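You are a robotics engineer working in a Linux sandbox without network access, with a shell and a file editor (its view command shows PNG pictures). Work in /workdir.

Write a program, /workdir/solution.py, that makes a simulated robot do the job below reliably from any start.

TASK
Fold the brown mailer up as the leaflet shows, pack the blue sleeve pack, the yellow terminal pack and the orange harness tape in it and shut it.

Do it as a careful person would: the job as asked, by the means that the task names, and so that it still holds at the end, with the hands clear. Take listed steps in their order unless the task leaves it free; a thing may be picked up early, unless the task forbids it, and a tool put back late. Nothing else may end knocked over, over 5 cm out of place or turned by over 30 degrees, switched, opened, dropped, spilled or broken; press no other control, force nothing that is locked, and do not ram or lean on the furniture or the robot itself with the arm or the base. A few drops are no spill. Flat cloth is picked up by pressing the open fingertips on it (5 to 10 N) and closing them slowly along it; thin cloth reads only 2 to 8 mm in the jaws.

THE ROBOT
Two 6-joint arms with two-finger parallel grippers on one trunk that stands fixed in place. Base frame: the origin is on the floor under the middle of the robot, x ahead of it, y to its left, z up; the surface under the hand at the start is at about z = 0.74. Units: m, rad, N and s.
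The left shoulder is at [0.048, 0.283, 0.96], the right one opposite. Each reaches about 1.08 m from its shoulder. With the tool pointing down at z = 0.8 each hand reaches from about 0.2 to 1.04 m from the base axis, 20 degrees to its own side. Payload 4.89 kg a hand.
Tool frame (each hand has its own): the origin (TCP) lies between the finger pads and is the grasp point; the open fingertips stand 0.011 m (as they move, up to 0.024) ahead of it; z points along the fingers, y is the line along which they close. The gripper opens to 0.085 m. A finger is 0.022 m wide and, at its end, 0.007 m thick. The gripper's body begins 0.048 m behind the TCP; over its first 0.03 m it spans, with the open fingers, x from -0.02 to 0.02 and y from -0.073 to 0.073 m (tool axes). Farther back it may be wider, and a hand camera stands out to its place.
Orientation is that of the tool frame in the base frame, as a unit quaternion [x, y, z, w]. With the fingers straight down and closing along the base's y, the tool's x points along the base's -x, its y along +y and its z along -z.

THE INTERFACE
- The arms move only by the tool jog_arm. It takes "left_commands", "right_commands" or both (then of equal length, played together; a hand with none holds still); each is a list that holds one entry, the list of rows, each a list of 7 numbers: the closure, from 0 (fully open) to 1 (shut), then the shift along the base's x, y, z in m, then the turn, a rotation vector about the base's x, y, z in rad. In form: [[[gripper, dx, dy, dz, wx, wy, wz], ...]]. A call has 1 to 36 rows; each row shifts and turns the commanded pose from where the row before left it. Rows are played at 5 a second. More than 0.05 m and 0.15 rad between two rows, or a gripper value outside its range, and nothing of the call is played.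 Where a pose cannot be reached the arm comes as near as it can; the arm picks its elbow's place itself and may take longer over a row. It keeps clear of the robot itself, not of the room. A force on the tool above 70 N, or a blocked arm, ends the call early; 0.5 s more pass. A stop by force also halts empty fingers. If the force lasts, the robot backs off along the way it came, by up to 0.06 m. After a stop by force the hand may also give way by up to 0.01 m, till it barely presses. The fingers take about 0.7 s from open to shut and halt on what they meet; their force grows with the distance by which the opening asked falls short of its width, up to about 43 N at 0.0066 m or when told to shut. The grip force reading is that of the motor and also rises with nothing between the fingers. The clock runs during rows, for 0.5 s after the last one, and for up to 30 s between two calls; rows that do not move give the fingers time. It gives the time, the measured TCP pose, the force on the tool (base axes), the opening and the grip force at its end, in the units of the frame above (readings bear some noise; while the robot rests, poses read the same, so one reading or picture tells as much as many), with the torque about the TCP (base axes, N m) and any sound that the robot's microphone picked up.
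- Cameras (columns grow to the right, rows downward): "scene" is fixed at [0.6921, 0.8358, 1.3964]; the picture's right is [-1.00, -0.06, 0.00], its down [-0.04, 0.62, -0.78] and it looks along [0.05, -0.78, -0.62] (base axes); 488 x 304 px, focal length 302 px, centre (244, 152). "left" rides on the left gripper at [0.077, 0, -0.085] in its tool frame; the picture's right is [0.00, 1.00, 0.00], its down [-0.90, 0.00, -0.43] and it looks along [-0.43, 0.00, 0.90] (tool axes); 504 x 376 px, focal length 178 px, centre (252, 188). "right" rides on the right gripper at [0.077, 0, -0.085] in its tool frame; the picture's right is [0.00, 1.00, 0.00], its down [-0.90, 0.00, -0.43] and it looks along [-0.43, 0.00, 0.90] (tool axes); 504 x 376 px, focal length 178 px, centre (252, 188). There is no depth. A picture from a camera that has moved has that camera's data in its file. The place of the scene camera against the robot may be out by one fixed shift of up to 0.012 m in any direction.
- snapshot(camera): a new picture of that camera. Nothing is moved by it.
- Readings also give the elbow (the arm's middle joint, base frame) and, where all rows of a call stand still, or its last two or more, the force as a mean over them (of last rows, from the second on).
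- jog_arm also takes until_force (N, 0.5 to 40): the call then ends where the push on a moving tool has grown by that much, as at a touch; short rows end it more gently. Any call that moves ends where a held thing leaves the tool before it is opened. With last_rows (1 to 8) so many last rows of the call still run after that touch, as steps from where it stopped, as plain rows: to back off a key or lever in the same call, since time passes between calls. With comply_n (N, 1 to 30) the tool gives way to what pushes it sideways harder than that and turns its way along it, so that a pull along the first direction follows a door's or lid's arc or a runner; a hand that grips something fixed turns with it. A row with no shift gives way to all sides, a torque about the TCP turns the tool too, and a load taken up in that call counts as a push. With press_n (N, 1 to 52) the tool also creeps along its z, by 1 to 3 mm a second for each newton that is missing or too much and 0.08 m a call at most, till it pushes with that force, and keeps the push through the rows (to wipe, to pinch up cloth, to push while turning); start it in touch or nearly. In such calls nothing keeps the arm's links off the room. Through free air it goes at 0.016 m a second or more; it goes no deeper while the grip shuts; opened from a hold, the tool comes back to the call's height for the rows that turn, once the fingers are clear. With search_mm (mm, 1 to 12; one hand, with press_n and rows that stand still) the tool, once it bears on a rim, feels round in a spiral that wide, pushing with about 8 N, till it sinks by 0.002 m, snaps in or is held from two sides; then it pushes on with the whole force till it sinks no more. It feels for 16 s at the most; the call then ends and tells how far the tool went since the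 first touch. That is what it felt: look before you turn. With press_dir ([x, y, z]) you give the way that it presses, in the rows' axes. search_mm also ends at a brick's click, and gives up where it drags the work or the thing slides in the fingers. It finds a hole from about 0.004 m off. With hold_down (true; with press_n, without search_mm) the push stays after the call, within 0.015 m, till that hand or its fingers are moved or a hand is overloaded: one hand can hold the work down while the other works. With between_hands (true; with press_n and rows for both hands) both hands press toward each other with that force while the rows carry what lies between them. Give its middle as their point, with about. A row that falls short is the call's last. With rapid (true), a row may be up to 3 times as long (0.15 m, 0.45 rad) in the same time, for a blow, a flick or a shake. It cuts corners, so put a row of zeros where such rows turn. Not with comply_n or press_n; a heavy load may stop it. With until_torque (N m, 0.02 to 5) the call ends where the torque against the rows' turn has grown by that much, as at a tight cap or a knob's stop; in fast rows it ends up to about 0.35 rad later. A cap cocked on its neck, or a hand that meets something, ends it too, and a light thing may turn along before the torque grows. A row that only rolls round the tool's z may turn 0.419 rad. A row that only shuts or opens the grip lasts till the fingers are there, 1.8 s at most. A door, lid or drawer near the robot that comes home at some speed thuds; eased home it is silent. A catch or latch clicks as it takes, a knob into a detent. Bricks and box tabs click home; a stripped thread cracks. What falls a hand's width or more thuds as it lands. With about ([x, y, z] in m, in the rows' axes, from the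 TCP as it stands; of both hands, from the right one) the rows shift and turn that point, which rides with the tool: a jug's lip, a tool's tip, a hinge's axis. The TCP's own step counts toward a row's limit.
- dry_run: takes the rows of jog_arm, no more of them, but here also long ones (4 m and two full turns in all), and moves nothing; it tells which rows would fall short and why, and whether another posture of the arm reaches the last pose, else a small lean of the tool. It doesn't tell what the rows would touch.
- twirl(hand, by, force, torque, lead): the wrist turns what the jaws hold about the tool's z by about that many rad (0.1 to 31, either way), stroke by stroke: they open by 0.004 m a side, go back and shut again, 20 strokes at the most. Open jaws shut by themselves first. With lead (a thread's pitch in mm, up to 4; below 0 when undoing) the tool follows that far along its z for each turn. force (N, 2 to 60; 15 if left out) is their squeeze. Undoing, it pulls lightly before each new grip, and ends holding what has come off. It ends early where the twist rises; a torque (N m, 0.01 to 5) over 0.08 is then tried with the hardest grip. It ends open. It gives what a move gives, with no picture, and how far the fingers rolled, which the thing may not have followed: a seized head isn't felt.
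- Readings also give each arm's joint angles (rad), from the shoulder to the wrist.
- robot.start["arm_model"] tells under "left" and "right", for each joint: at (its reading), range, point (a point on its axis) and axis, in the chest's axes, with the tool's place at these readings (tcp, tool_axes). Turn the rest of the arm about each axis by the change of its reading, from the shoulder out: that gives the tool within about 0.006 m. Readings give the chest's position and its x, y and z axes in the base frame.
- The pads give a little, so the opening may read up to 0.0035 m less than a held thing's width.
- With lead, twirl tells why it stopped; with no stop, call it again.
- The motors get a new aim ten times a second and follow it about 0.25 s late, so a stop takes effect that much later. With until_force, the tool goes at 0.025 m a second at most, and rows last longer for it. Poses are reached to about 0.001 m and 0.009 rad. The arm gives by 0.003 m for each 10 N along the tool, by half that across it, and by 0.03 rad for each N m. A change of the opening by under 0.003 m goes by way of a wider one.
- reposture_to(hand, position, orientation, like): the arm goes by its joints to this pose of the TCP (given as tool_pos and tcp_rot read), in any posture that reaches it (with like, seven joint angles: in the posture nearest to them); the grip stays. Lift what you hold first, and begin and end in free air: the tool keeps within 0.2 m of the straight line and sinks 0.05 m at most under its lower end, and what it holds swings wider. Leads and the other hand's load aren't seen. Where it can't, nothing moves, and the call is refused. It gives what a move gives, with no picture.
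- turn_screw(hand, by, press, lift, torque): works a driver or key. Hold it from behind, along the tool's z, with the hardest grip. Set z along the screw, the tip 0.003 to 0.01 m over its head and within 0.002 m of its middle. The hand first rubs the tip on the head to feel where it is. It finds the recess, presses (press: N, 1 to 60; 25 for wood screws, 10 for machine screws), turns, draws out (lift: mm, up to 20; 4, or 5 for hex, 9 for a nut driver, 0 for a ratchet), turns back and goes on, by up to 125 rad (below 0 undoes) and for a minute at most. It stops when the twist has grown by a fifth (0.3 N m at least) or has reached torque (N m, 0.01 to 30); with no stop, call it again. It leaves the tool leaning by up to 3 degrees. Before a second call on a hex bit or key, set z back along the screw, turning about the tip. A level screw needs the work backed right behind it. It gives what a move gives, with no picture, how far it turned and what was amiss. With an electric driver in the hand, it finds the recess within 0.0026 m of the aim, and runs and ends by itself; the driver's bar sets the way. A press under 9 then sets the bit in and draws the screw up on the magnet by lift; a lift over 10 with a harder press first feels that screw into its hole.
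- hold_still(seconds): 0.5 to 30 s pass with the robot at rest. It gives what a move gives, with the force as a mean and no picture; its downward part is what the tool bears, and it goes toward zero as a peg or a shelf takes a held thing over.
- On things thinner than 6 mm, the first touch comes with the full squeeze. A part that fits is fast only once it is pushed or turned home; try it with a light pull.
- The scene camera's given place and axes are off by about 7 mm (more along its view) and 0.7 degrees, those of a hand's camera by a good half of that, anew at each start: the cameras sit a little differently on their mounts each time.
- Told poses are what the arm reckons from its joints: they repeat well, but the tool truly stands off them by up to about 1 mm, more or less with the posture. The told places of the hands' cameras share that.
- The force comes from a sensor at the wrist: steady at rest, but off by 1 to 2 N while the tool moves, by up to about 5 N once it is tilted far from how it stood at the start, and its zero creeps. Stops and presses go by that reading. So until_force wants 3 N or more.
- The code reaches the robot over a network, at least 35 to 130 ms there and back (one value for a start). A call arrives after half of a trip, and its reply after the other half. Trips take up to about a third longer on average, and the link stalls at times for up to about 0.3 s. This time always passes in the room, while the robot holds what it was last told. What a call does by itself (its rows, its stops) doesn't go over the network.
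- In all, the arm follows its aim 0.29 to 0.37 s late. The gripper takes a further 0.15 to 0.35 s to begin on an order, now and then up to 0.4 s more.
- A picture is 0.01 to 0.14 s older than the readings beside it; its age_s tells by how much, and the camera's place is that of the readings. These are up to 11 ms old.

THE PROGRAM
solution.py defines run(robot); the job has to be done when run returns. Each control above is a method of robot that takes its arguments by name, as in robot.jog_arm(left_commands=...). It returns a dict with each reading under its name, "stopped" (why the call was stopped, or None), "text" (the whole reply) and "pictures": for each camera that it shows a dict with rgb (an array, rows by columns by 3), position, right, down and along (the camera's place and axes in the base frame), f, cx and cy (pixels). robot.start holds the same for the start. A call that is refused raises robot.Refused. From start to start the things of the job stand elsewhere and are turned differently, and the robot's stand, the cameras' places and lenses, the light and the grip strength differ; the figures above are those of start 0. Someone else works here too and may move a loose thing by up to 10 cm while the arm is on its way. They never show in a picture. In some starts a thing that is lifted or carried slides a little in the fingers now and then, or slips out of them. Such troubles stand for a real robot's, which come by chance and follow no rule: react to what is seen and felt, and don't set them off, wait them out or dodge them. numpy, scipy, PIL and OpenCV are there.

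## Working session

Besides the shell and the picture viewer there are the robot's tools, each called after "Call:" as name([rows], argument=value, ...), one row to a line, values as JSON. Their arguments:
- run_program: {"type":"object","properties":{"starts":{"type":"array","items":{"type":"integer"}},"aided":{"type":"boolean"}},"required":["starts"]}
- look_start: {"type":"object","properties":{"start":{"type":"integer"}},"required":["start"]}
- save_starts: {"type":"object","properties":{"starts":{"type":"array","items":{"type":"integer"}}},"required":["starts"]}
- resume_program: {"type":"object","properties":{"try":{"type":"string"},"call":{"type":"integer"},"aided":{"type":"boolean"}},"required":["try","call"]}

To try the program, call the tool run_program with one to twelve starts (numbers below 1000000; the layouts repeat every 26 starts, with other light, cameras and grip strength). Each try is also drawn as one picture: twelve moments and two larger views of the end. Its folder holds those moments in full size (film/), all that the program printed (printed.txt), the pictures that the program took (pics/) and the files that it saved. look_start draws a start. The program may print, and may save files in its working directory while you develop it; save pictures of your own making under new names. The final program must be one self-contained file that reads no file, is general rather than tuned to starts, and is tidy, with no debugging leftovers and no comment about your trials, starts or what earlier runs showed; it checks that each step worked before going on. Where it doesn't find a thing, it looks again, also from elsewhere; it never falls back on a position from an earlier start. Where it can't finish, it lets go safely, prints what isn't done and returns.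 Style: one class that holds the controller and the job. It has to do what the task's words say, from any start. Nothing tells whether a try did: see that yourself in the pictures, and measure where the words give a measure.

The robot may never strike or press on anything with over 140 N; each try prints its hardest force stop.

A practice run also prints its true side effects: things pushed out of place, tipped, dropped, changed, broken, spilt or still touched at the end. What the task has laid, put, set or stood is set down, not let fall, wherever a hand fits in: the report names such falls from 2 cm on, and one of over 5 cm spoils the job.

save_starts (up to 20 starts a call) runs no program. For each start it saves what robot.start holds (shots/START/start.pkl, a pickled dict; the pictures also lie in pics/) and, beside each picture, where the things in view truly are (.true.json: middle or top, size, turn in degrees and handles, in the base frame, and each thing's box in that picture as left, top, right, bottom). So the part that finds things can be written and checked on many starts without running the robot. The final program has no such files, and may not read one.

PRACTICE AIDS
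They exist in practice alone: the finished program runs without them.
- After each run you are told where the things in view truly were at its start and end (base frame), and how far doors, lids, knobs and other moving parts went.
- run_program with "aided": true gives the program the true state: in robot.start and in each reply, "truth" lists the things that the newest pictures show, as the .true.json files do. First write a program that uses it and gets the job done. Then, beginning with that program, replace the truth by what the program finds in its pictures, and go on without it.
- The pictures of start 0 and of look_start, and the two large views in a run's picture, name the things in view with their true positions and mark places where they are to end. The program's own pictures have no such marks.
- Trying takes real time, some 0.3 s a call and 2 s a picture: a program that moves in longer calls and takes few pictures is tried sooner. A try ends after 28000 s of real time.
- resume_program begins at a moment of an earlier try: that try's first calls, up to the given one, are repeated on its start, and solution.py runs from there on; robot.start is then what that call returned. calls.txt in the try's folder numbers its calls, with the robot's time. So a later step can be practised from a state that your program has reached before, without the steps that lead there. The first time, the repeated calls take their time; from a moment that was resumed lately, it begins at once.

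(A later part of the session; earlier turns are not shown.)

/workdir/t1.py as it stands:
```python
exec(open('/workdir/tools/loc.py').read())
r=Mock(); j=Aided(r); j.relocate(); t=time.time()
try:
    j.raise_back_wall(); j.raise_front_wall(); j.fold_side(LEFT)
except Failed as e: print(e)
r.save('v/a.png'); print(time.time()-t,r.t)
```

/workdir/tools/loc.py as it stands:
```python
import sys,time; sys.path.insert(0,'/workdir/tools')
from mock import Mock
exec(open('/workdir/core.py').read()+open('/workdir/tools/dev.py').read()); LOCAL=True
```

View /workdir/v/a.png

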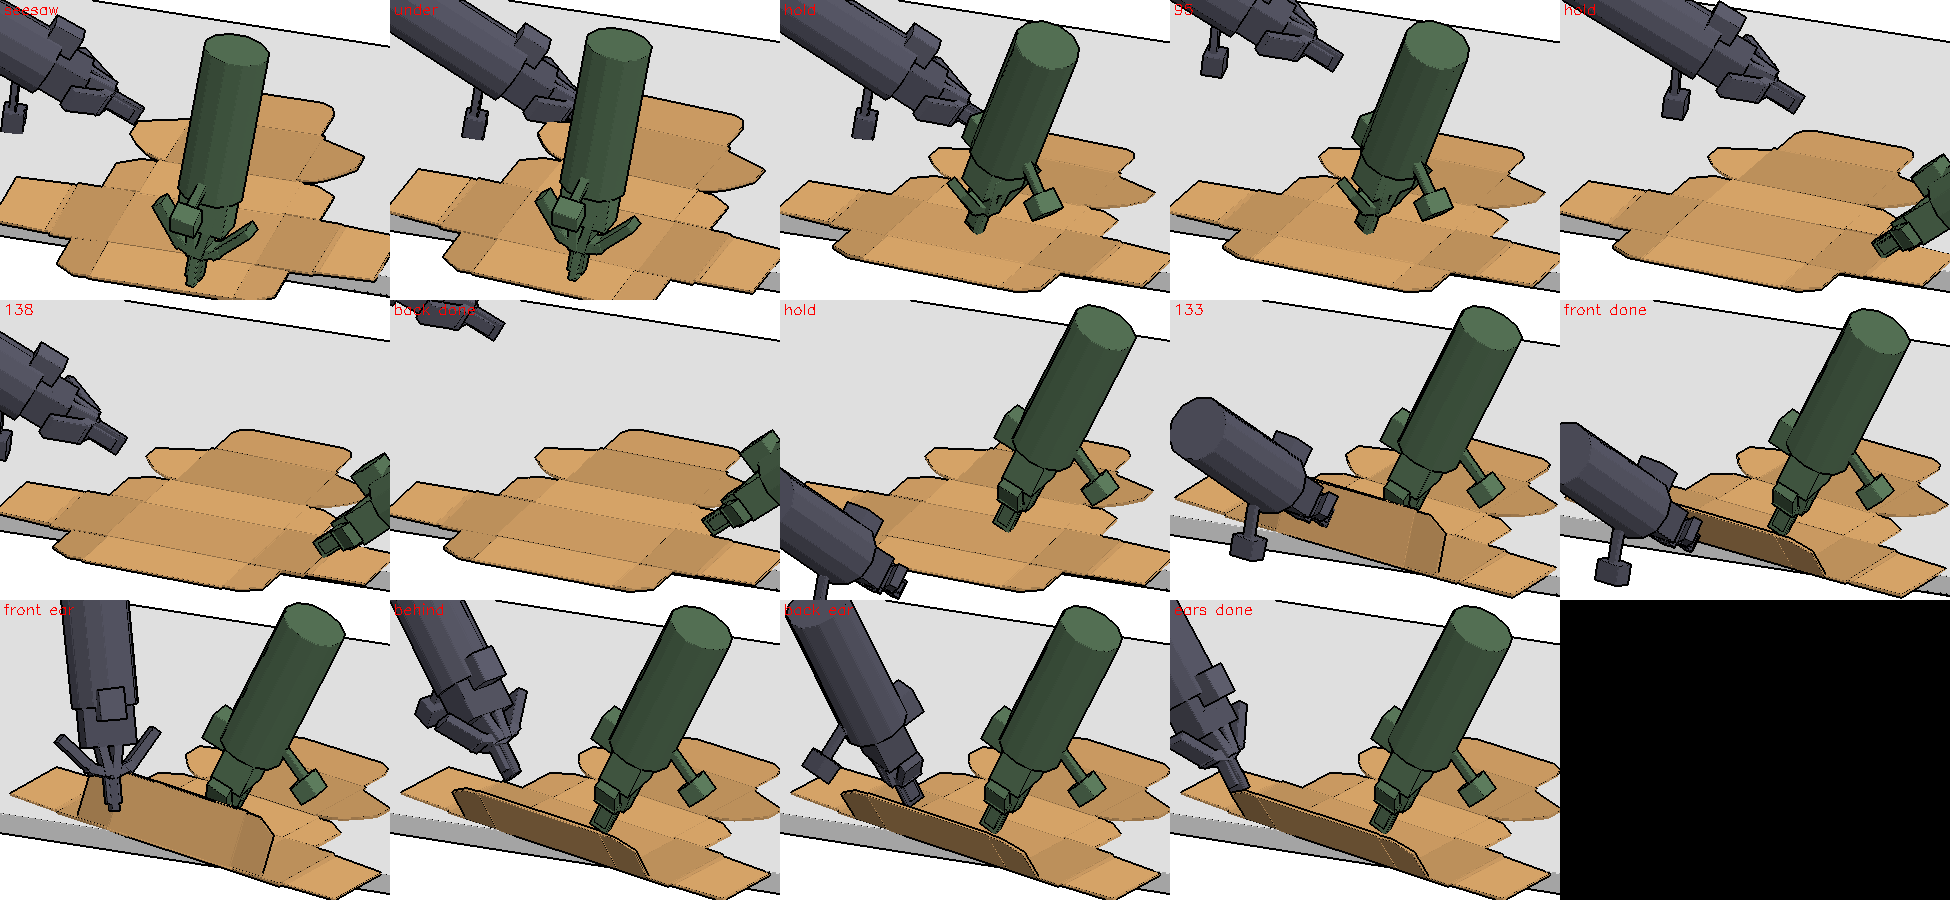

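```bash
cd /workdir; ls; ls tools runs; wc -l core.py tools/*.py t1.py; cat core.py
```

```text
core.py
pics
runs
shots
solution.py
start0
t1.py
tools
v
runs:
003_start0
004_start18
005_start18
006_start18
007_start18
008_start18

tools:
base.py
dev.py
loc.py
mock.py
mont.py
rect.py
  261 core.py
   95 tools/base.py
   52 tools/dev.py
    3 tools/loc.py
  179 tools/mock.py
   13 tools/mont.py
   23 tools/rect.py
    6 t1.py
  632 total
"""Folds a roll-end mailer, packs three things in it and shuts it.

Lengths are in mm and angles in degrees. The mailer's frame has its origin on the table under
the middle of the floor panel, x toward the lid, y to the left and z up.
"""
from collections import namedtuple

import cv2
import numpy as np
from scipy.spatial.transform import Rotation

LEFT, RIGHT = 1, -1
NAME = {LEFT: "left", RIGHT: "right"}
OPEN = 85.0

Pose = namedtuple("Pose", "tip axes gap")  # middle of the fingertips, tool axes, opening


class Failed(Exception):
    """A step did not work and could not be mended."""


def sin(a):
    return np.sin(np.radians(a))


def cos(a):
    return np.cos(np.radians(a))


def turn(axis, angle):
    return Rotation.from_rotvec(np.radians(angle) * np.asarray(axis, float)).as_matrix()


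def yawed(angle):
    return turn((0, 0, 1), angle)


def tool_axes(lean=0.0, toward=0.0, roll=0.0):
    """Fingers down, rolled about the vertical, then the wrist leant toward a compass angle."""
    return turn((-sin(toward), cos(toward), 0), lean) @ yawed(roll) @ np.diag([-1.0, 1.0, -1.0])


def tip_length(gap):
    """How far the fingertips stand ahead of the TCP: the fingers swing on 57.5 mm links."""
    return np.sqrt(57.5 ** 2 - (gap / 2 - 5.6) ** 2) - 33.0


class MailerPacker:
    def __init__(self, robot):
        self.robot = robot
        self.reading = robot.start
        self.table_z = 740.0
        self.box = np.zeros(3)
        self.aim = {hand: self.measured(hand) for hand in NAME}
        self.pressing = set()

    # ---------------------------------------------------------------- moving

    def measured(self, hand):
        name = NAME[hand]
        axes = Rotation.from_quat(self.reading[name + "_tcp_rot"]).as_matrix()
        gap = float(np.clip(1000 * self.reading[name + "_grip_width"], 0, OPEN))
        tcp = 1000 * np.array(self.reading[name + "_tool_pos"])
        return Pose(tcp + axes[:, 2] * tip_length(gap), axes, gap)

    def force(self, hand):
        return np.array(self.reading[NAME[hand] + "_force"])

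    def resync(self, hand):
        """Takes the measured pose as the one that the next rows start from."""
        now, gap = self.measured(hand), self.aim[hand].gap
        tip = now.tip + now.axes[:, 2] * (tip_length(gap) - tip_length(now.gap))
        self.aim[hand] = Pose(tip, now.axes, gap)

    @staticmethod
    def row(a, b):
        shift = b.tip - b.axes[:, 2] * tip_length(b.gap) - a.tip + a.axes[:, 2] * tip_length(a.gap)
        spin = Rotation.from_matrix(b.axes @ a.axes.T).as_rotvec()
        return [float(v) for v in (np.clip(1 - b.gap / OPEN, 0, 1), *(shift / 1000), *spin)]

    @staticmethod
    def between(a, b, part):
        spin = Rotation.from_matrix(b.axes @ a.axes.T).as_rotvec()
        axes = Rotation.from_rotvec(spin * part).as_matrix() @ a.axes
        return Pose(a.tip + (b.tip - a.tip) * part, axes, a.gap + (b.gap - a.gap) * part)

    def move(self, paths, step=35.0, **options):
        """Leads hands through their poses, leg by leg together; True if a touch stopped them."""
        legs = max(len(path) for path in paths.values())
        track = {hand: [self.aim[hand]] for hand in paths}
        for leg in range(legs):
            ends = {hand: (track[hand][-1], path[min(leg, len(path) - 1)]) for hand, path in paths.items()}
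            count = 1
            for a, b in ends.values():
                spin = Rotation.from_matrix(b.axes @ a.axes.T).magnitude()
                need = max(np.linalg.norm(b.tip - a.tip) / step, spin / 0.14, abs(b.gap - a.gap) / 22)
                count = max(count, int(np.ceil(need)))
            for hand, (a, b) in ends.items():
                track[hand] += [self.between(a, b, (i + 1) / count) for i in range(count)]
        rows = {hand: [self.row(a, b) for a, b in zip(poses, poses[1:])] for hand, poses in track.items()}
        total = len(next(iter(rows.values())))
        for first in range(0, total, 36):
            commands = {NAME[hand] + "_commands": [rows[hand][first:first + 36]] for hand in rows}
            self.reading = self.robot.jog_arm(**commands, **options)
            stopped = bool(self.reading["stopped"])
            astray = False
            for hand in rows:
                self.aim[hand] = track[hand][min(first + 36, total)]
                wanted = self.aim[hand].tip
                if stopped or "press_n" in options or np.linalg.norm(self.measured(hand).tip - wanted) > 20:
                    self.resync(hand)
                    astray |= np.linalg.norm(self.aim[hand].tip - wanted) > 20
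            if stopped and "until_force" in options:
                return True
            if stopped or (astray and "press_n" not in options):
                raise Failed("an arm was stopped on its way (%s)" % (self.reading["stopped"] or "out of reach"))
        return False

    def world(self, x, y, z):
        return yawed(self.box[2]) @ (x, y, z) + (self.box[0], self.box[1], self.table_z)

    def local(self, point):
        return yawed(-self.box[2]) @ (point - self.world(0, 0, 0))

    def at(self, hand, x, y, z, lean=0.0, toward=90.0, roll=0.0, gap=0.0):
        """A pose in the mailer's frame, given for the left hand and mirrored for the right."""
        axes = yawed(self.box[2]) @ tool_axes(lean, hand * toward, hand * roll)
        return Pose(self.world(x, hand * y, z), axes, gap)

    def shifted(self, hand, x=0.0, y=0.0, z=0.0):
        return self.aim[hand]._replace(tip=self.aim[hand].tip + yawed(self.box[2]) @ (x, hand * y, z))

    def wait(self, seconds):
        self.reading = self.robot.hold_still(seconds=seconds)

    def aside(self, hand):
        return self.at(hand, -40, 250, 170, 20)

    def hold(self, hand, x, y, lean=25.0, toward=90.0, roll=-90.0, newtons=25):
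        """Pins the card to the table with the shut fingertips."""
        z = 3 + 11 * sin(lean)
        self.move({hand: [self.at(hand, x, y, z + 30, lean, toward, roll), self.at(hand, x, y, z + 5, lean, toward, roll)]})
        self.move({hand: [self.at(hand, x, y, z + 1, lean, toward, roll)] * 7}, press_n=newtons, press_dir=[0, 0, -1], hold_down=True)
        self.pressing.add(hand)
        self.note("hold")

    def unhold(self, hand):
        self.move({hand: [self.shifted(hand, z=35)]}, step=12)
        self.resync(hand)
        self.pressing.discard(hand)

    def note(self, what):
        pass

    # ---------------------------------------------------------------- folding

    def behind_lid(self, hand, angle, y=57.0):
        """Fingertips under the edge of the tuck flap, with the back wall raised by this angle."""
        off = 9 + 21 * max(cos(angle), 0) + 3 * max(-cos(angle), 0)
        x = 51.5 + 192 * cos(angle) + off * sin(angle)
        z = 1.5 + 192 * sin(angle) - off * cos(angle)
        return self.at(hand, x, y, max(z, 12), 60, 105, -75)

    def raise_back_wall(self):
        a, b = RIGHT, LEFT
        ready = self.behind_lid(b, 0, 100)
        self.move({a: [self.at(a, -105, 35, 100, 10), self.at(a, -105, 35, 12, 10)],
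                   b: [ready._replace(tip=ready.tip + (0, 60, 80)), ready._replace(tip=ready.tip + (0, 60, 10))]})
        self.move({a: [self.at(a, -105, 35, -10, 10)]}, step=5)
        self.note("seesaw")
        self.move({b: [ready, self.behind_lid(b, 0)]}, step=15)
        self.note("under")
        self.move({a: [self.at(a, -105, 35, 15, 10)]}, step=6)
        self.move({a: [self.at(a, -60, 35, 50, 25, 110, -70)]})
        self.hold(a, -8, 10, 25, 120, -60)
        self.relocate()
        self.move({b: [self.behind_lid(b, angle) for angle in range(10, 96, 5)]}, step=18)
        self.note("95")
        self.move({b: [self.behind_lid(b, angle) for angle in range(85, 24, -10)]})
        self.unhold(a)
        self.hold(a, 5, 158, 50)
        self.move({b: [self.behind_lid(b, angle) for angle in (*range(35, 136, 5), 138)]}, step=18)
        self.wait(3)
        self.note("138")
        self.move({b: [self.behind_lid(b, angle) for angle in range(130, 54, -5)] + [self.behind_lid(b, 55, 200)]}, step=25)
        self.unhold(a)
        self.note("back done")

    def raise_front_wall(self):
        a, b = RIGHT, LEFT
        def push(x, z):
            return self.at(b, x, 28, z, 50, 165, -15)
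        self.move({a: [self.at(a, 15, 25, 60, 25, 90, -90)], b: [self.at(b, -40, 200, 150, 40, 130, -40), push(-150, 80), push(-150, -14)]})
        self.hold(a, 18, 25)
        self.relocate()
        self.move({b: [push(-125, -14), push(-115, -7), push(-108, 12), push(-84, 31), push(-22, 32)]}, step=7)
        self.wait(3)
        self.note("133")
        self.move({b: [push(-100, 33)]}, step=8)
        self.note("front done")

    def fold_ears(self, b):
        """Sweeps a fingertip round the crease of each ear on one side, low down by the floor."""
        def sweep(end, angle, radius=33.0, z=None):
            off = 12.0
            x = 54 - radius * sin(angle) + off * cos(angle)
            y = 90 + radius * cos(angle) + off * sin(angle)
            toward = 90 + end * np.interp(angle, (0, 90, 140), (-25, 0, 55))
            return self.at(b, end * x, y, z or 22, np.interp(angle, (0, 90, 140), (42, 30, 25)), toward, toward - 180)
        self.move({b: [self.at(b, -110, 170, 60, 40, 110, -70), sweep(-1, -35, 60), sweep(-1, -30)]})
        self.move({b: [sweep(-1, angle) for angle in range(-20, 141, 10)]}, step=8)
        self.wait(1)
        self.note("front ear")
        self.move({b: [sweep(-1, 110, 36), sweep(-1, 80, 40), sweep(-1, 40, 60), sweep(1, 10, 80), sweep(1, -30, 70), sweep(1, -30)]}, step=15)
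        self.note("behind")
        self.move({b: [sweep(1, angle) for angle in range(-20, 141, 10)]}, step=8)
        self.wait(1)
        self.note("back ear")
        self.move({b: [sweep(1, 110, 36), sweep(1, 80, 40), sweep(1, 40, 70)]}, step=15)
        self.note("ears done")

    def raise_side(self, b):
        def under(angle, x):
            off = 9 + 17 * max(cos(angle), 0) ** 2
            return self.at(b, x, 93.2 + 52 * cos(angle) + off * sin(angle), 1.5 + 52 * sin(angle) - off * cos(angle) - 12 * sin(angle), 52, 160, -20)
        self.move({b: [self.at(b, -90, 160, 60, 52, 160, -20), under(-3, -90), under(-3, -45)]}, step=25)
        self.note("under side")
        self.move({b: [under(angle, np.interp(angle, (35, 60), (-45, -32))) for angle in range(3, 94, 6)]}, step=8)
        self.note("side up")
        self.move({b: [under(70, -32), under(50, -36), under(35, -45), under(35, -100)]}, step=15)
        self.note("side released")

    def roll_side(self, b):
        def straddle(y, z, lean, gap):
            """The inner finger's tip at y, z."""
            return self.at(b, -8, y + gap / 2 * cos(lean), z - gap / 2 * sin(lean), lean, 90, 0, gap)
        def backed(z, lean, gap, y=96.0):
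            """The outer finger's tip against the outer wall."""
            return self.at(b, -8, y - gap / 2 * cos(lean), z + gap / 2 * sin(lean), lean, 90, 0, gap)
        start = straddle(225, 70, 35, 54)
        self.move({b: [self.at(b, -100, 260, 70, 35, 110, 0, 54), self.at(b, -8, 270, 60, 35, 90, 0, 54), start]})
        self.note("outside")
        rise = [straddle(102 + 122 * cos(a), 122 * sin(a), 35, 54) for a in range(40, 91, 5)]
        over = [straddle(93 + 50 * cos(a) + 9 * sin(a), 73 + 50 * sin(a) - 3 * cos(a), 35 - (a - 90) / 9, 54) for a in range(100, 181, 10)]
        self.move({b: rise}, step=12)
        self.note("risen")
        self.move({b: over}, step=10)
        self.note("over")
        self.move({b: [backed(50, 12, 50), backed(44, 0, 44), backed(36, 0, 34), backed(32, 0, 24), backed(32, 0, 16)]}, step=3)
        self.note("down")
        self.move({b: [backed(32, 0, 0, 90)] * 4})
        self.note("squeezed")
        self.move({b: [backed(32, 0, 30, 105)] * 2 + [backed(110, 0, 30, 105)]})
        self.note("side done")

    def fold_side(self, b):
        self.fold_ears(b)
        self.relocate()
        self.raise_side(b)
        self.roll_side(b)
```

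```bash
cd /workdir; cat tools/mock.py; cat tools/dev.py; cat tools/loc.py; cat t1.py
```

```text
"""Rough local stand-in for the robot and the mailer, for drafting moves."""
import numpy as np, mujoco, cv2, pickle
from scipy.spatial.transform import Rotation as Rot
from scipy.spatial import ConvexHull
rad=np.radians
H=('left','right')
def mir(P): return [(x,-y) for x,y in P]
def sym(P): return P+mir(P)
EAR=[(54.5,90),(54.5,135.5),(104,135.5),(120,110),(120,90)]
WING=[(126,82),(127,92),(131,103),(138,114),(150,127),(168,141),(193,141),(215,82)]
PAN={'front wall':(None,(-51.5,0),(0,1,0),sym([(-51.5,90),(-122,90)]),180),
 'back wall':(None,(51.5,0),(0,-1,0),sym([(51.5,90),(122.3,90)]),180),
 'lid':('back wall',(122.3,0),(0,-1,0),sym([(122.3,82),(221.9,82)]),164),
 'tuck flap':('lid',(221.9,0),(0,-1,0),sym([(221.9,77),(268,77),(280,71),(286,58)]),154)}
for n,s in (('left',1),('right',-1)):
    f=(lambda P:P) if s>0 else mir
    PAN[n+' front ear']=('front wall',(-88,90*s),(s,0,0),f([(-x,y) for x,y in EAR]),66)
    PAN[n+' back ear']=('back wall',(88,90*s),(s,0,0),f(EAR),66)
    PAN[n+' lid wing']=('lid',(170,82*s),(s,0,0),f(WING),89)
    PAN[n+' outer wall']=(None,(0,93.2*s),(s,0,0),f([(-52,93.2),(52,93.2),(52,164.4),(-52,164.4)]),104)
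    PAN[n+' wall top']=(n+' outer wall',(0,164.4*s),(s,0,0),f([(-48.5,164.4),(48.5,164.4),(48.5,171.2),(-48.5,171.2)]),50)
    PAN[n+' inner wall']=(n+' wall top',(0,171.2*s),(s,0,0),f([(-48.5,171.2),(48.5,171.2),(45,239.5),(-45,239.5)]),50)
def v(*a): return ' '.join('%.5f'%(x/1000) for x in a)
def xml(box,edge,items):
    A=''
    def kids(par,o):
        nonlocal A; out=''
        for n,(p,piv,ax,P,L) in PAN.items():
            if p!=par: continue
            A+=f'<mesh name="{n}" vertex="{" ".join(v(x-piv[0],y-piv[1],z) for x,y in P for z in (-1.5,1.5))}"/>'
            hi=100 if ('top' in n or 'inner' in n) else 178
            out+=f'<body name="{n}" pos="{v(piv[0]-o[0],piv[1]-o[1],0)}"><joint name="{n}" axis="{ax[0]} {ax[1]} {ax[2]}" range="-120 {hi}" damping="{0.00004*L}" armature="0.00004" frictionloss="{0.018*L/180}" solimpfriction="0.99 0.999 0.001"/><geom name="{n}" class="c" type="mesh" mesh="{n}"/>{kids(n,piv)}</body>'
        return out
    B=f'<body name="floor" pos="{box[0]} {box[1]} 0.7415" euler="0 0 {np.degrees(box[2])}"><freejoint/><geom name="floor" class="c" type="box" size="{v(51.5,93.2,1.5)}"/>{kids(None,(0,0))}</body>'
    G=E=X=''
    for h in H:
        F=''
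        for k,e in (('a',0),('b',180)):
            F+=f'''<body euler="0 0 {e}" gravcomp="1"><body pos="{v(0,13.2,-77.5)}" gravcomp="1"><joint name="{h}{k}1" axis="1 0 0" armature="0.002" damping="0.1"/><geom name="{h} link{k}" class="g{h}" type="box" pos="{v(0,18.5,22)}" euler="-40.06 0 0" size="{v(19,5,31)}"/>
            <body pos="{v(0,37,44)}" gravcomp="1"><joint name="{h}{k}2" axis="-1 0 0" armature="0.002"/><geom name="{h} pad{k}" class="g{h}" type="box" pos="{v(0,-3.9,25.8)}" size="{v(11,3.75,18.75)}"/><geom name="{h} foll{k}" class="g{h}" type="box" pos="{v(0,1.5,14)}" size="{v(7,3,22)}"/><geom name="{h} heel{k}" class="g{h}" type="box" pos="{v(0,9,-3.2)}" euler="-20 0 0" size="{v(13.5,15,5.5)}"/></body></body>
            <body pos="{v(0,30.6,-83.5)}" gravcomp="1"><joint name="{h}{k}3" axis="1 0 0" armature="0.002"/><geom size="0.004" contype="0" conaffinity="0"/><body pos="{v(0,31.5,-4.1)}" gravcomp="1"><geom name="{h} knuckle{k}" class="g{h}" type="box" pos="{v(0,3,23.8)}" euler="-7.3 0 0" size="{v(13.5,5.5,29)}"/></body></body></body>'''
            for j in '123':
                if k+j!='a1': E+=f'<joint joint1="{h}{k}{j}" joint2="{h}a1" solref="0.003 1" solimp="0.99 0.999 0.001"/>'
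        G+=f'''<body name="{h}" gravcomp="1"><freejoint name="{h}"/><inertial pos="0 0 0" mass="1" diaginertia="0.004 0.004 0.004"/>{F}
        <geom name="{h} palm" class="g{h}" type="box" pos="{v(0,0,-78)}" size="{v(20,30,25)}"/><geom name="{h} body" class="g{h}" type="cylinder" pos="{v(0,0,-195)}" size="{v(39,95)}"/>
        <geom name="{h} plug" class="g{h}" type="box" pos="{v(-40,0,-102)}" size="{v(14,15,18)}"/><geom name="{h} cam" class="g{h}" type="box" pos="{v(83,0,-98)}" euler="0 -25.5 0" size="{v(12,15,12)}"/><geom name="{h} stalk" class="g{h}" type="box" pos="{v(55,0,-114)}" euler="0 -25.5 0" size="{v(20,5,4)}"/></body>'''
        X+=f'<position name="{h}" joint="{h}a1" kp="80" forcerange="-4.5 4.5"/>'
    I=''
    for i,(p,sz) in enumerate(items): I+=f'<body pos="{box[0]+p[0]/1000} {box[1]+p[1]/1000} {0.74+p[2]/1000}"><freejoint/><geom name="item{i}" type="box" size="{v(*sz)}" mass="0.025" rgba="0.2 0.3 0.9 1" friction="0.45"/></body>'
    return f'''<mujoco><option timestep="0.001" integrator="implicitfast" cone="elliptic" impratio="10"/>
    <default><geom solref="0.003 1" solimp="0.95 0.99 0.001" contype="1" conaffinity="7" friction="0.45"/><default class="c"><geom density="170" rgba="0.72 0.55 0.35 1"/></default>
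    <default class="gleft"><geom contype="2" conaffinity="5" priority="1" friction="0.56" rgba="0.3 0.3 0.35 1" density="500"/></default><default class="gright"><geom contype="4" conaffinity="3" priority="1" friction="0.56" rgba="0.3 0.4 0.3 1" density="500"/></default></default>
    <asset>{A}</asset><worldbody><geom name="table" type="box" pos="{edge+0.3} 0 0.7275" size="0.3 0.6 0.0125" rgba="0.85 0.85 0.85 1"/>{B}{G}{I}</worldbody><equality>{E}</equality><actuator>{X}</actuator></mujoco>'''
class Arm:
    def __init__(s,m):
        k=[0,1,3,4,5,6]; s.at=np.array(m['at'])[k]; s.pt=np.array(m['point'])[k]+[0,0,0.96]; s.ax=np.array(m['axis'])[k]; s.rng=np.array(m['range'])[k]
        s.tcp=np.array(m['tcp'])+[0,0,0.96]; s.R=np.array(m['tool_axes']).T; s.q=s.at.copy()
    def fk(s,q):
        R=np.eye(3);t=np.zeros(3);P=[];A=[]; Qs=Rot.from_rotvec(s.ax*(q-s.at)[:,None]).as_matrix()
        for i in range(6):
            P.append(R@s.pt[i]+t);A.append(R@s.ax[i]); t=t+R@(s.pt[i]-Qs[i]@s.pt[i]); R=R@Qs[i]
        return R@s.tcp+t,R@s.R,np.array(P),np.array(A)
    def ik(s,p,R):
        q=s.q
        for i in range(30):
            a,Q,P,A=s.fk(q); e=np.r_[p-a,0.3*Rot.from_matrix(R@Q.T).as_rotvec()]
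            J=np.vstack([np.cross(A,a-P).T,0.3*A.T])
            if np.linalg.norm(e)<2e-4: break
            q=np.clip(q+np.linalg.solve(J.T@J+1e-5*np.eye(6),J.T@e).clip(-.3,.3),s.rng[:,0],s.rng[:,1])
        s.step=np.abs(q-s.q).max(); s.q=q; s.err=np.linalg.norm(e); s.sv=np.linalg.svd(J)[1][-1]
        seg=[(P[1],P[2]+P[1]-P[0],.06),(P[2],P[3],.05),(P[3]+(P[3]-P[4])*.1,P[4],.045),(P[4]+(P[4]-P[5])*.2,P[5],.045),(P[5]-Q[:,2]*.02,a-Q[:,2]*.12,.042)]
        s.sph=np.array([[*(x+(y-x)*t),r] for x,y,r in seg for t in np.linspace(0,1,8)]+[[*(a+Q@o),r] for o,r in (([.083,0,-.098],.02),([0,.05,-.06],.02),([0,-.05,-.06],.02),([0,0,-.03],.025))])
class Mock:
    class Refused(Exception): pass
    def __init__(s,box=(0.62,0,0),edge=0.59,items=(),stiff=1.0):
        s.m=m=mujoco.MjModel.from_xml_string(xml(box,edge,items)); s.d=d=mujoco.MjData(m); s.edge=edge; s.stiff=stiff
        st=pickle.load(open('/workdir/shots/0/start.pkl','rb')); s.arm={h:Arm(st['arm_model'][h]) for h in H}
        s.cmd={h:[np.array(st[h+'_tool_pos']),Rot.from_quat(st[h+'_tcp_rot']).as_matrix(),0.] for h in H}
        s.bid={h:m.body(h).id for h in H}; s.dof={h:m.joint(h).dofadr[0] for h in H}
        for h in H: s.place(h,*s.cmd[h][:2])
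        s.j=np.array([m.joint(n).id for n in PAN]); s.qa=m.jnt_qposadr[s.j]; s.L=np.array([p[4] for p in PAN.values()])/180; s.qmax=np.full(len(PAN),8.)
        s.F={h:np.zeros(3) for h in H}; s.lock=set(); s.touch={}; s.kin={}; s.frames=[]; s.rec=None; s.hold={}; s.t=0
        s.crease(); mujoco.mj_forward(m,d); s.start=s.reply(None); s.start['arm_model']=st['arm_model']
    def place(s,h,p,R):
        a=s.m.joint(h).qposadr[0]; s.d.qpos[a:a+3]=p; s.d.qpos[a+3:a+7]=np.roll(Rot.from_matrix(R).as_quat(),1)
    def preset(s,**kw):
        for i,n in enumerate(PAN):
            k=''.join(w[0] for w in n.split())
            if k in kw: s.d.qpos[s.qa[i]]=rad(kw[k][0]); s.qmax[i]=kw[k][1]
        s.crease(); mujoco.mj_forward(s.m,s.d); s.start.update(s.reply(None))
    def crease(s):
        q=np.degrees(s.d.qpos[s.qa]); s.qmax=np.maximum(s.qmax,q)
        q0=np.interp(s.qmax,[8,27,58,88,126,147,180],[0,9,24,38,60,73,92]); M=np.interp(s.qmax,[8,25,58,88,105],[.2,.27,.22,.17,.145])*s.L*s.stiff
        k=M/rad(s.qmax-q0); names=list(PAN)
        for n in H:
            i=[names.index(n+x) for x in (' outer wall',' wall top',' inner wall')]
            if n not in s.lock and abs(q[i[0]]-90)<4 and q[i].sum()>267: s.lock.add(n)
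            if n in s.lock: q0[i]=90; k[i]=3
        if 'walls' in s.lock: q0[:2]=90; k[:2]=5
        s.m.qpos_spring[s.qa]=rad(q0); s.m.jnt_stiffness[s.j]=k
    def steps(s,aim,n):
        d=s.d; e=np.zeros(3); w=np.zeros(3)
        Q={h:np.roll(Rot.from_matrix(aim[h][1]).as_quat(),1) for h in H}
        for i in range(n):
            for h in H:
                b=s.bid[h]; a=s.dof[h]; R=d.xmat[b].reshape(3,3); x=aim[h][0]+aim[h][3]*(i+1-n)/n-d.xpos[b]
                f=5000*x-2000*R[:,2]*(R[:,2]@x)-120*(d.qvel[a:a+3]-aim[h][3]/(n*.002))
                mujoco.mju_subQuat(e,Q[h],d.xquat[b])
                d.xfrc_applied[b,:3]=f; d.xfrc_applied[b,3:]=R@(33*e-0.7*d.qvel[a+3:a+6]); s.F[h]+=0.03*(-f-s.F[h])
            mujoco.mj_step(s.m,d,2)
        for i,h in enumerate(H): d.ctrl[i]+=np.clip(0.699-np.arcsin((37-42.7*aim[h][2]-(3 if aim[h][2]>.999 else 0))/57.5)-d.ctrl[i],-.025,.025)
        s.crease(); s.t+=n*.002
    def note(s):
        f=np.zeros(6)
        for i,c in enumerate(s.d.contact):
            a,b=sorted([s.m.geom(c.geom1).name,s.m.geom(c.geom2).name]); mujoco.mj_contactForce(s.m,s.d,i,f)
            grip=max(s.m.geom_contype[c.geom1],s.m.geom_contype[c.geom2])>1
            if f[0]>0.1 and (grip or ('table' not in (a,b) and 'floor' not in (a,b))): s.touch[a+'/'+b]=max(s.touch.get(a+'/'+b,0),f[0])
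        def lo(k,x): s.kin[k]=min(s.kin.get(k,1e9),x)
        for h in H:
            A=s.arm[h]; A.ik(*s.cmd[h][:2]); lo(h[0]+'sv',A.sv*1000); lo(h[0]+'lim',np.degrees(np.abs(A.rng-A.q[:,None]).min())); lo(h[0]+'z',1000*(A.sph[8:32,2]-A.sph[8:32,3]).min()-740)
            if A.err>1e-3: lo(h+' UNREACHED',-A.err*1000)
        a,b=s.arm['left'].sph,s.arm['right'].sph
        lo('gap',1000*(np.linalg.norm(a[:,None,:3]-b[None,:,:3],axis=2)-a[:,None,3]-b[None,:,3]).min())
        if s.rec and s.t>=s.rec[0]: s.shot('%.1f'%s.t); s.rec[0]=s.t+s.rec[1]
    def jog_arm(s,left_commands=None,right_commands=None,until_force=None,press_n=None,press_dir=None,hold_down=False):
        C={h:np.array(c[0]) for h,c in zip(H,(left_commands,right_commands)) if c}; n=len(next(iter(C.values()))); stop=None
        for c in C.values(): assert len(c)==n<=36 and np.linalg.norm(c[:,1:4],axis=1).max()<=.05 and np.linalg.norm(c[:,4:],axis=1).max()<=.15 and 0<=c[:,0].min() and c[:,0].max()<=1
        F0={h:s.F[h].copy() for h in H}
        for i in range(n+2):
            k=10
            if until_force and i<n: k=max(10,int(max(np.linalg.norm(c[i,1:4]) for c in C.values())/.0005))
            for j in range(k):
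                aim={}
                for h in H:
                    c=s.cmd[h]; dp=np.zeros(3)
                    if h in C and i<n and not stop:
                        r=C[h][i]; dp=r[1:4]/k; c[1]=Rot.from_rotvec(r[4:]/k).as_matrix()@c[1]; c[2]=r[0]
                        if press_n:
                            u=np.array(press_dir,float) if press_dir is not None else c[1][:,2]; dp=dp+u*np.clip(press_n+s.F[h]@u,-15,15)*.002*.02
                        if until_force and np.linalg.norm(dp)>0 and np.linalg.norm(s.F[h]-F0[h])>until_force: stop='stopped (%s hand): touch'%h
                    c[0]=c[0]+dp; aim[h]=c+[dp]
                s.steps(aim,10)
            s.note()
            if stop: break
        return s.reply(stop)
    def hold_still(s,seconds): return s.jog_arm(left_commands=[[[s.cmd['left'][2],0,0,0,0,0,0]]])
    def reply(s,stop):
        d=s.d; r={'stopped':stop,'text':'chest axes','t':s.t,'pictures':{},'chest position':[0,0,.96],'chest axes':np.eye(3).tolist()}
        for h in H:
            b=s.bid[h]; r[h+'_tool_pos']=d.xpos[b].copy(); r[h+'_tcp_rot']=np.roll(d.xquat[b],-1); r[h+'_force']=s.F[h].copy(); r[h+'_joint angles']=np.insert(s.arm[h].q,2,0)
            r[h+'_grip_width']=max(0,(57.5*np.sin(0.699-d.joint(h+'a1').qpos[0])+5.55)*.002)
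        f=d.body('floor'); R=f.xmat.reshape(3,3)
        r['truth']=[{'name':'brown mailer','centre':f.xpos.copy(),'yaw':round(np.degrees(np.arctan2(R[1,0],R[0,0]))-90,1),'tilt':round(np.degrees(np.arccos(min(1,R[2,2]))))}]+[{'name':'brown mailer '+n,'now':np.degrees(d.qpos[a]),'pivot':d.body(n).xpos.copy(),'centre':d.body(n).xipos.copy()} for n,a in zip(PAN,s.qa)]
        return r
    def report(s):
        o='      '+' '.join(f'{k}={x:.0f}' for k,x in s.kin.items() if x<{'sv':60,'lim':15,'z':40,'ap':40}.get(k[1:],0))+' | '+', '.join(f'{k.replace("left","L").replace("right","R")} {x:.0f}' for k,x in s.touch.items()); s.kin={}; s.touch={}; return o
    views=[(200,25)]
    def shot(s,label):
        s.frames.append(np.vstack([s.draw(az,el,label) for az,el in s.views]))
    def draw(s,az,el,label,W=390,Hh=300,sc=850):
        m,d=s.m,s.d; e=np.array([np.cos(rad(az))*np.cos(rad(el)),np.sin(rad(az))*np.cos(rad(el)),np.sin(rad(el))]); r=np.cross([0,0,1],e); r/=np.linalg.norm(r); V=np.array([r,np.cross(r,e),e])
        c=np.array([*d.body('floor').xpos[:2],0.85]); im=np.full((Hh,W,3),255,np.uint8); Z=np.full((Hh,W),-1e9); yy,xx=np.mgrid[:Hh,:W]
            t=m.geom_type[g]; z=m.geom_size[g]
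            if t==6: P=np.array([[a,b,k] for a in(-1,1) for b in(-1,1) for k in(-1,1)])*z
            elif t==5: P=np.array([[z[0]*np.cos(a),z[0]*np.sin(a),k*z[1]] for a in np.arange(12)*np.pi/6 for k in(-1,1)])
            elif t==7: i=m.geom_dataid[g]; P=m.mesh_vert[m.mesh_vertadr[i]:][:m.mesh_vertnum[i]]
            else: continue
            P=(P@d.geom_xmat[g].reshape(3,3).T+d.geom_xpos[g]-c)@V.T*sc+[W/2,Hh/2,0]; hull=ConvexHull(P)
            for tri,q in zip(hull.simplices,hull.equations):
                if q[2]<0.02: continue
                k=np.zeros((Hh,W),np.uint8); cv2.fillConvexPoly(k,np.round(P[tri,:2]).astype(np.int32),1); y,x=np.nonzero(k)
                dz=np.clip(-(q[0]*x+q[1]*y+q[3])/q[2],P[tri,2].min(),P[tri,2].max()); ok=dz>Z[y,x]; Z[y[ok],x[ok]]=dz[ok]
                im[y[ok],x[ok]]=np.clip(m.geom_rgba[g][2::-1]*255*(0.75+0.45*(q[:3]@[0.45,-0.6,0.65]))*(0.92+0.06*(g%3)),0,255)
        im[(np.abs(cv2.Laplacian(Z.clip(-999),-1))>6)]=0
        cv2.putText(im,label,(3,14),0,0.5,(0,0,255)); return im
    def save(s,f,cols=5):
        F=s.frames+[s.frames[0]*0]*(-len(s.frames)%cols); cv2.imwrite(f,np.vstack([np.hstack(F[i:i+cols]) for i in range(0,len(F),cols)]))


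import pickle, builtins
np.set_printoptions(precision=1, suppress=True, linewidth=200)
LOCAL = False
def log(*a):
    if LOCAL: builtins.print(*a)
    else:
        with open('log.txt', 'a') as f: builtins.print(*a, file=f)
PIV = {'': ('centre', 0, 0), ' left outer wall': ('pivot', 0, 93.2), ' right outer wall': ('pivot', 0, -93.2), ' front wall': ('pivot', -51.5, 0), ' back wall': ('pivot', 51.5, 0)}
def things(r):
    t = r.get('truth') or []
    return {a['name']: a for a in (t['things'] if isinstance(t, dict) else t)}
def truebox(r):
    T = things(r); A = []; B = []
    if 'brown mailer' not in T: return None
    for n, (k, x, y) in PIV.items():
        if 'brown mailer' + n in T: A.append(complex(x, y)); B.append(1000 * complex(*T['brown mailer' + n][k][:2]))
    A = np.array(A); B = np.array(B); r = np.sum((B - B.mean()) * np.conj(A - A.mean())) + 4000 * np.exp(1j * np.radians(T['brown mailer']['yaw'] + 90)); r /= abs(r); c = B.mean() - r * A.mean()
    return np.array([c.real, c.imag, np.degrees(np.angle(r))])
class Spy:
    def __init__(s, r): s.r = r; s.n = 0; s.start = r.start; s.Refused = r.Refused; s.last = r.start; s.read = r.start
    def __getattr__(s, k):
        def call(**kw):
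            s.n += 1; r = getattr(s.r, k)(**kw); s.last = r
            if 'chest axes' in r['text']:
                s.read = r
                extra = r['text'].split('chest axes')[1].split('\n')[1:]
                if extra: log('   >> %d' % s.n, ' | '.join(extra).replace("the force on the tool changed by as much as was asked; the commanded pose now lies on the row's line, as far along as the tool got", 'touch')[:300])
            for key in r:
                if key not in s.start and not key.startswith(('left', 'right', 'taken', 'truth')): log('   >> %d' % s.n, key, r[key])
            if k == 'snapshot':
                pickle.dump((r['pictures'][kw['camera']], {a: b for a, b in s.read.items() if a not in ('pictures', 'truth')}, r.get('truth')), open('p%03d_%s.pkl' % (s.n, kw['camera']), 'wb'))
            return r
        return call
class Dev(MailerPacker):
    snaps = {}
    def __init__(s, robot):
        s.raw = robot
        super().__init__(Spy(robot))
    def note(s, what):
        if not LOCAL:
            for c in s.snaps.get(what, ()): s.robot.snapshot(camera=c)
        T = things(s.robot.last); m = T.get('brown mailer'); tb = truebox(s.robot.last)
        ab = lambda n: ''.join(w[0] for w in n.split()[2:])
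        f = lambda v: ','.join('%.0f' % x for x in v)
        log(f'[{s.robot.n}] {what}:', *[f'{NAME[h][0].upper()}({f(s.local(s.measured(h).tip))} g{s.measured(h).gap:.1f} F{f(s.force(h))})' for h in NAME],
            ' '.join(f"{ab(n)}={t['now']:.0f}" for n, t in sorted(T.items()) if abs(t.get('now', 0)) > 1.5), '| d', '%.1f,%.1f,%.1f' % tuple(tb - s.box) if m else '', 't%d' % m['tilt'] if m and m['tilt'] else '')
        if LOCAL: log(s.raw.report()); s.raw.shot(what)
class Aided(Dev):
    def relocate(s, *a, **k):
        s.box = truebox(s.robot.last)
import sys,time; sys.path.insert(0,'/workdir/tools')
from mock import Mock
exec(open('/workdir/core.py').read()+open('/workdir/tools/dev.py').read()); LOCAL=True
exec(open('/workdir/tools/loc.py').read())
r=Mock(); j=Aided(r); j.relocate(); t=time.time()
try:
    j.raise_back_wall(); j.raise_front_wall(); j.fold_side(LEFT)
except Failed as e: print(e)
r.save('v/a.png'); print(time.time()-t,r.t)
```

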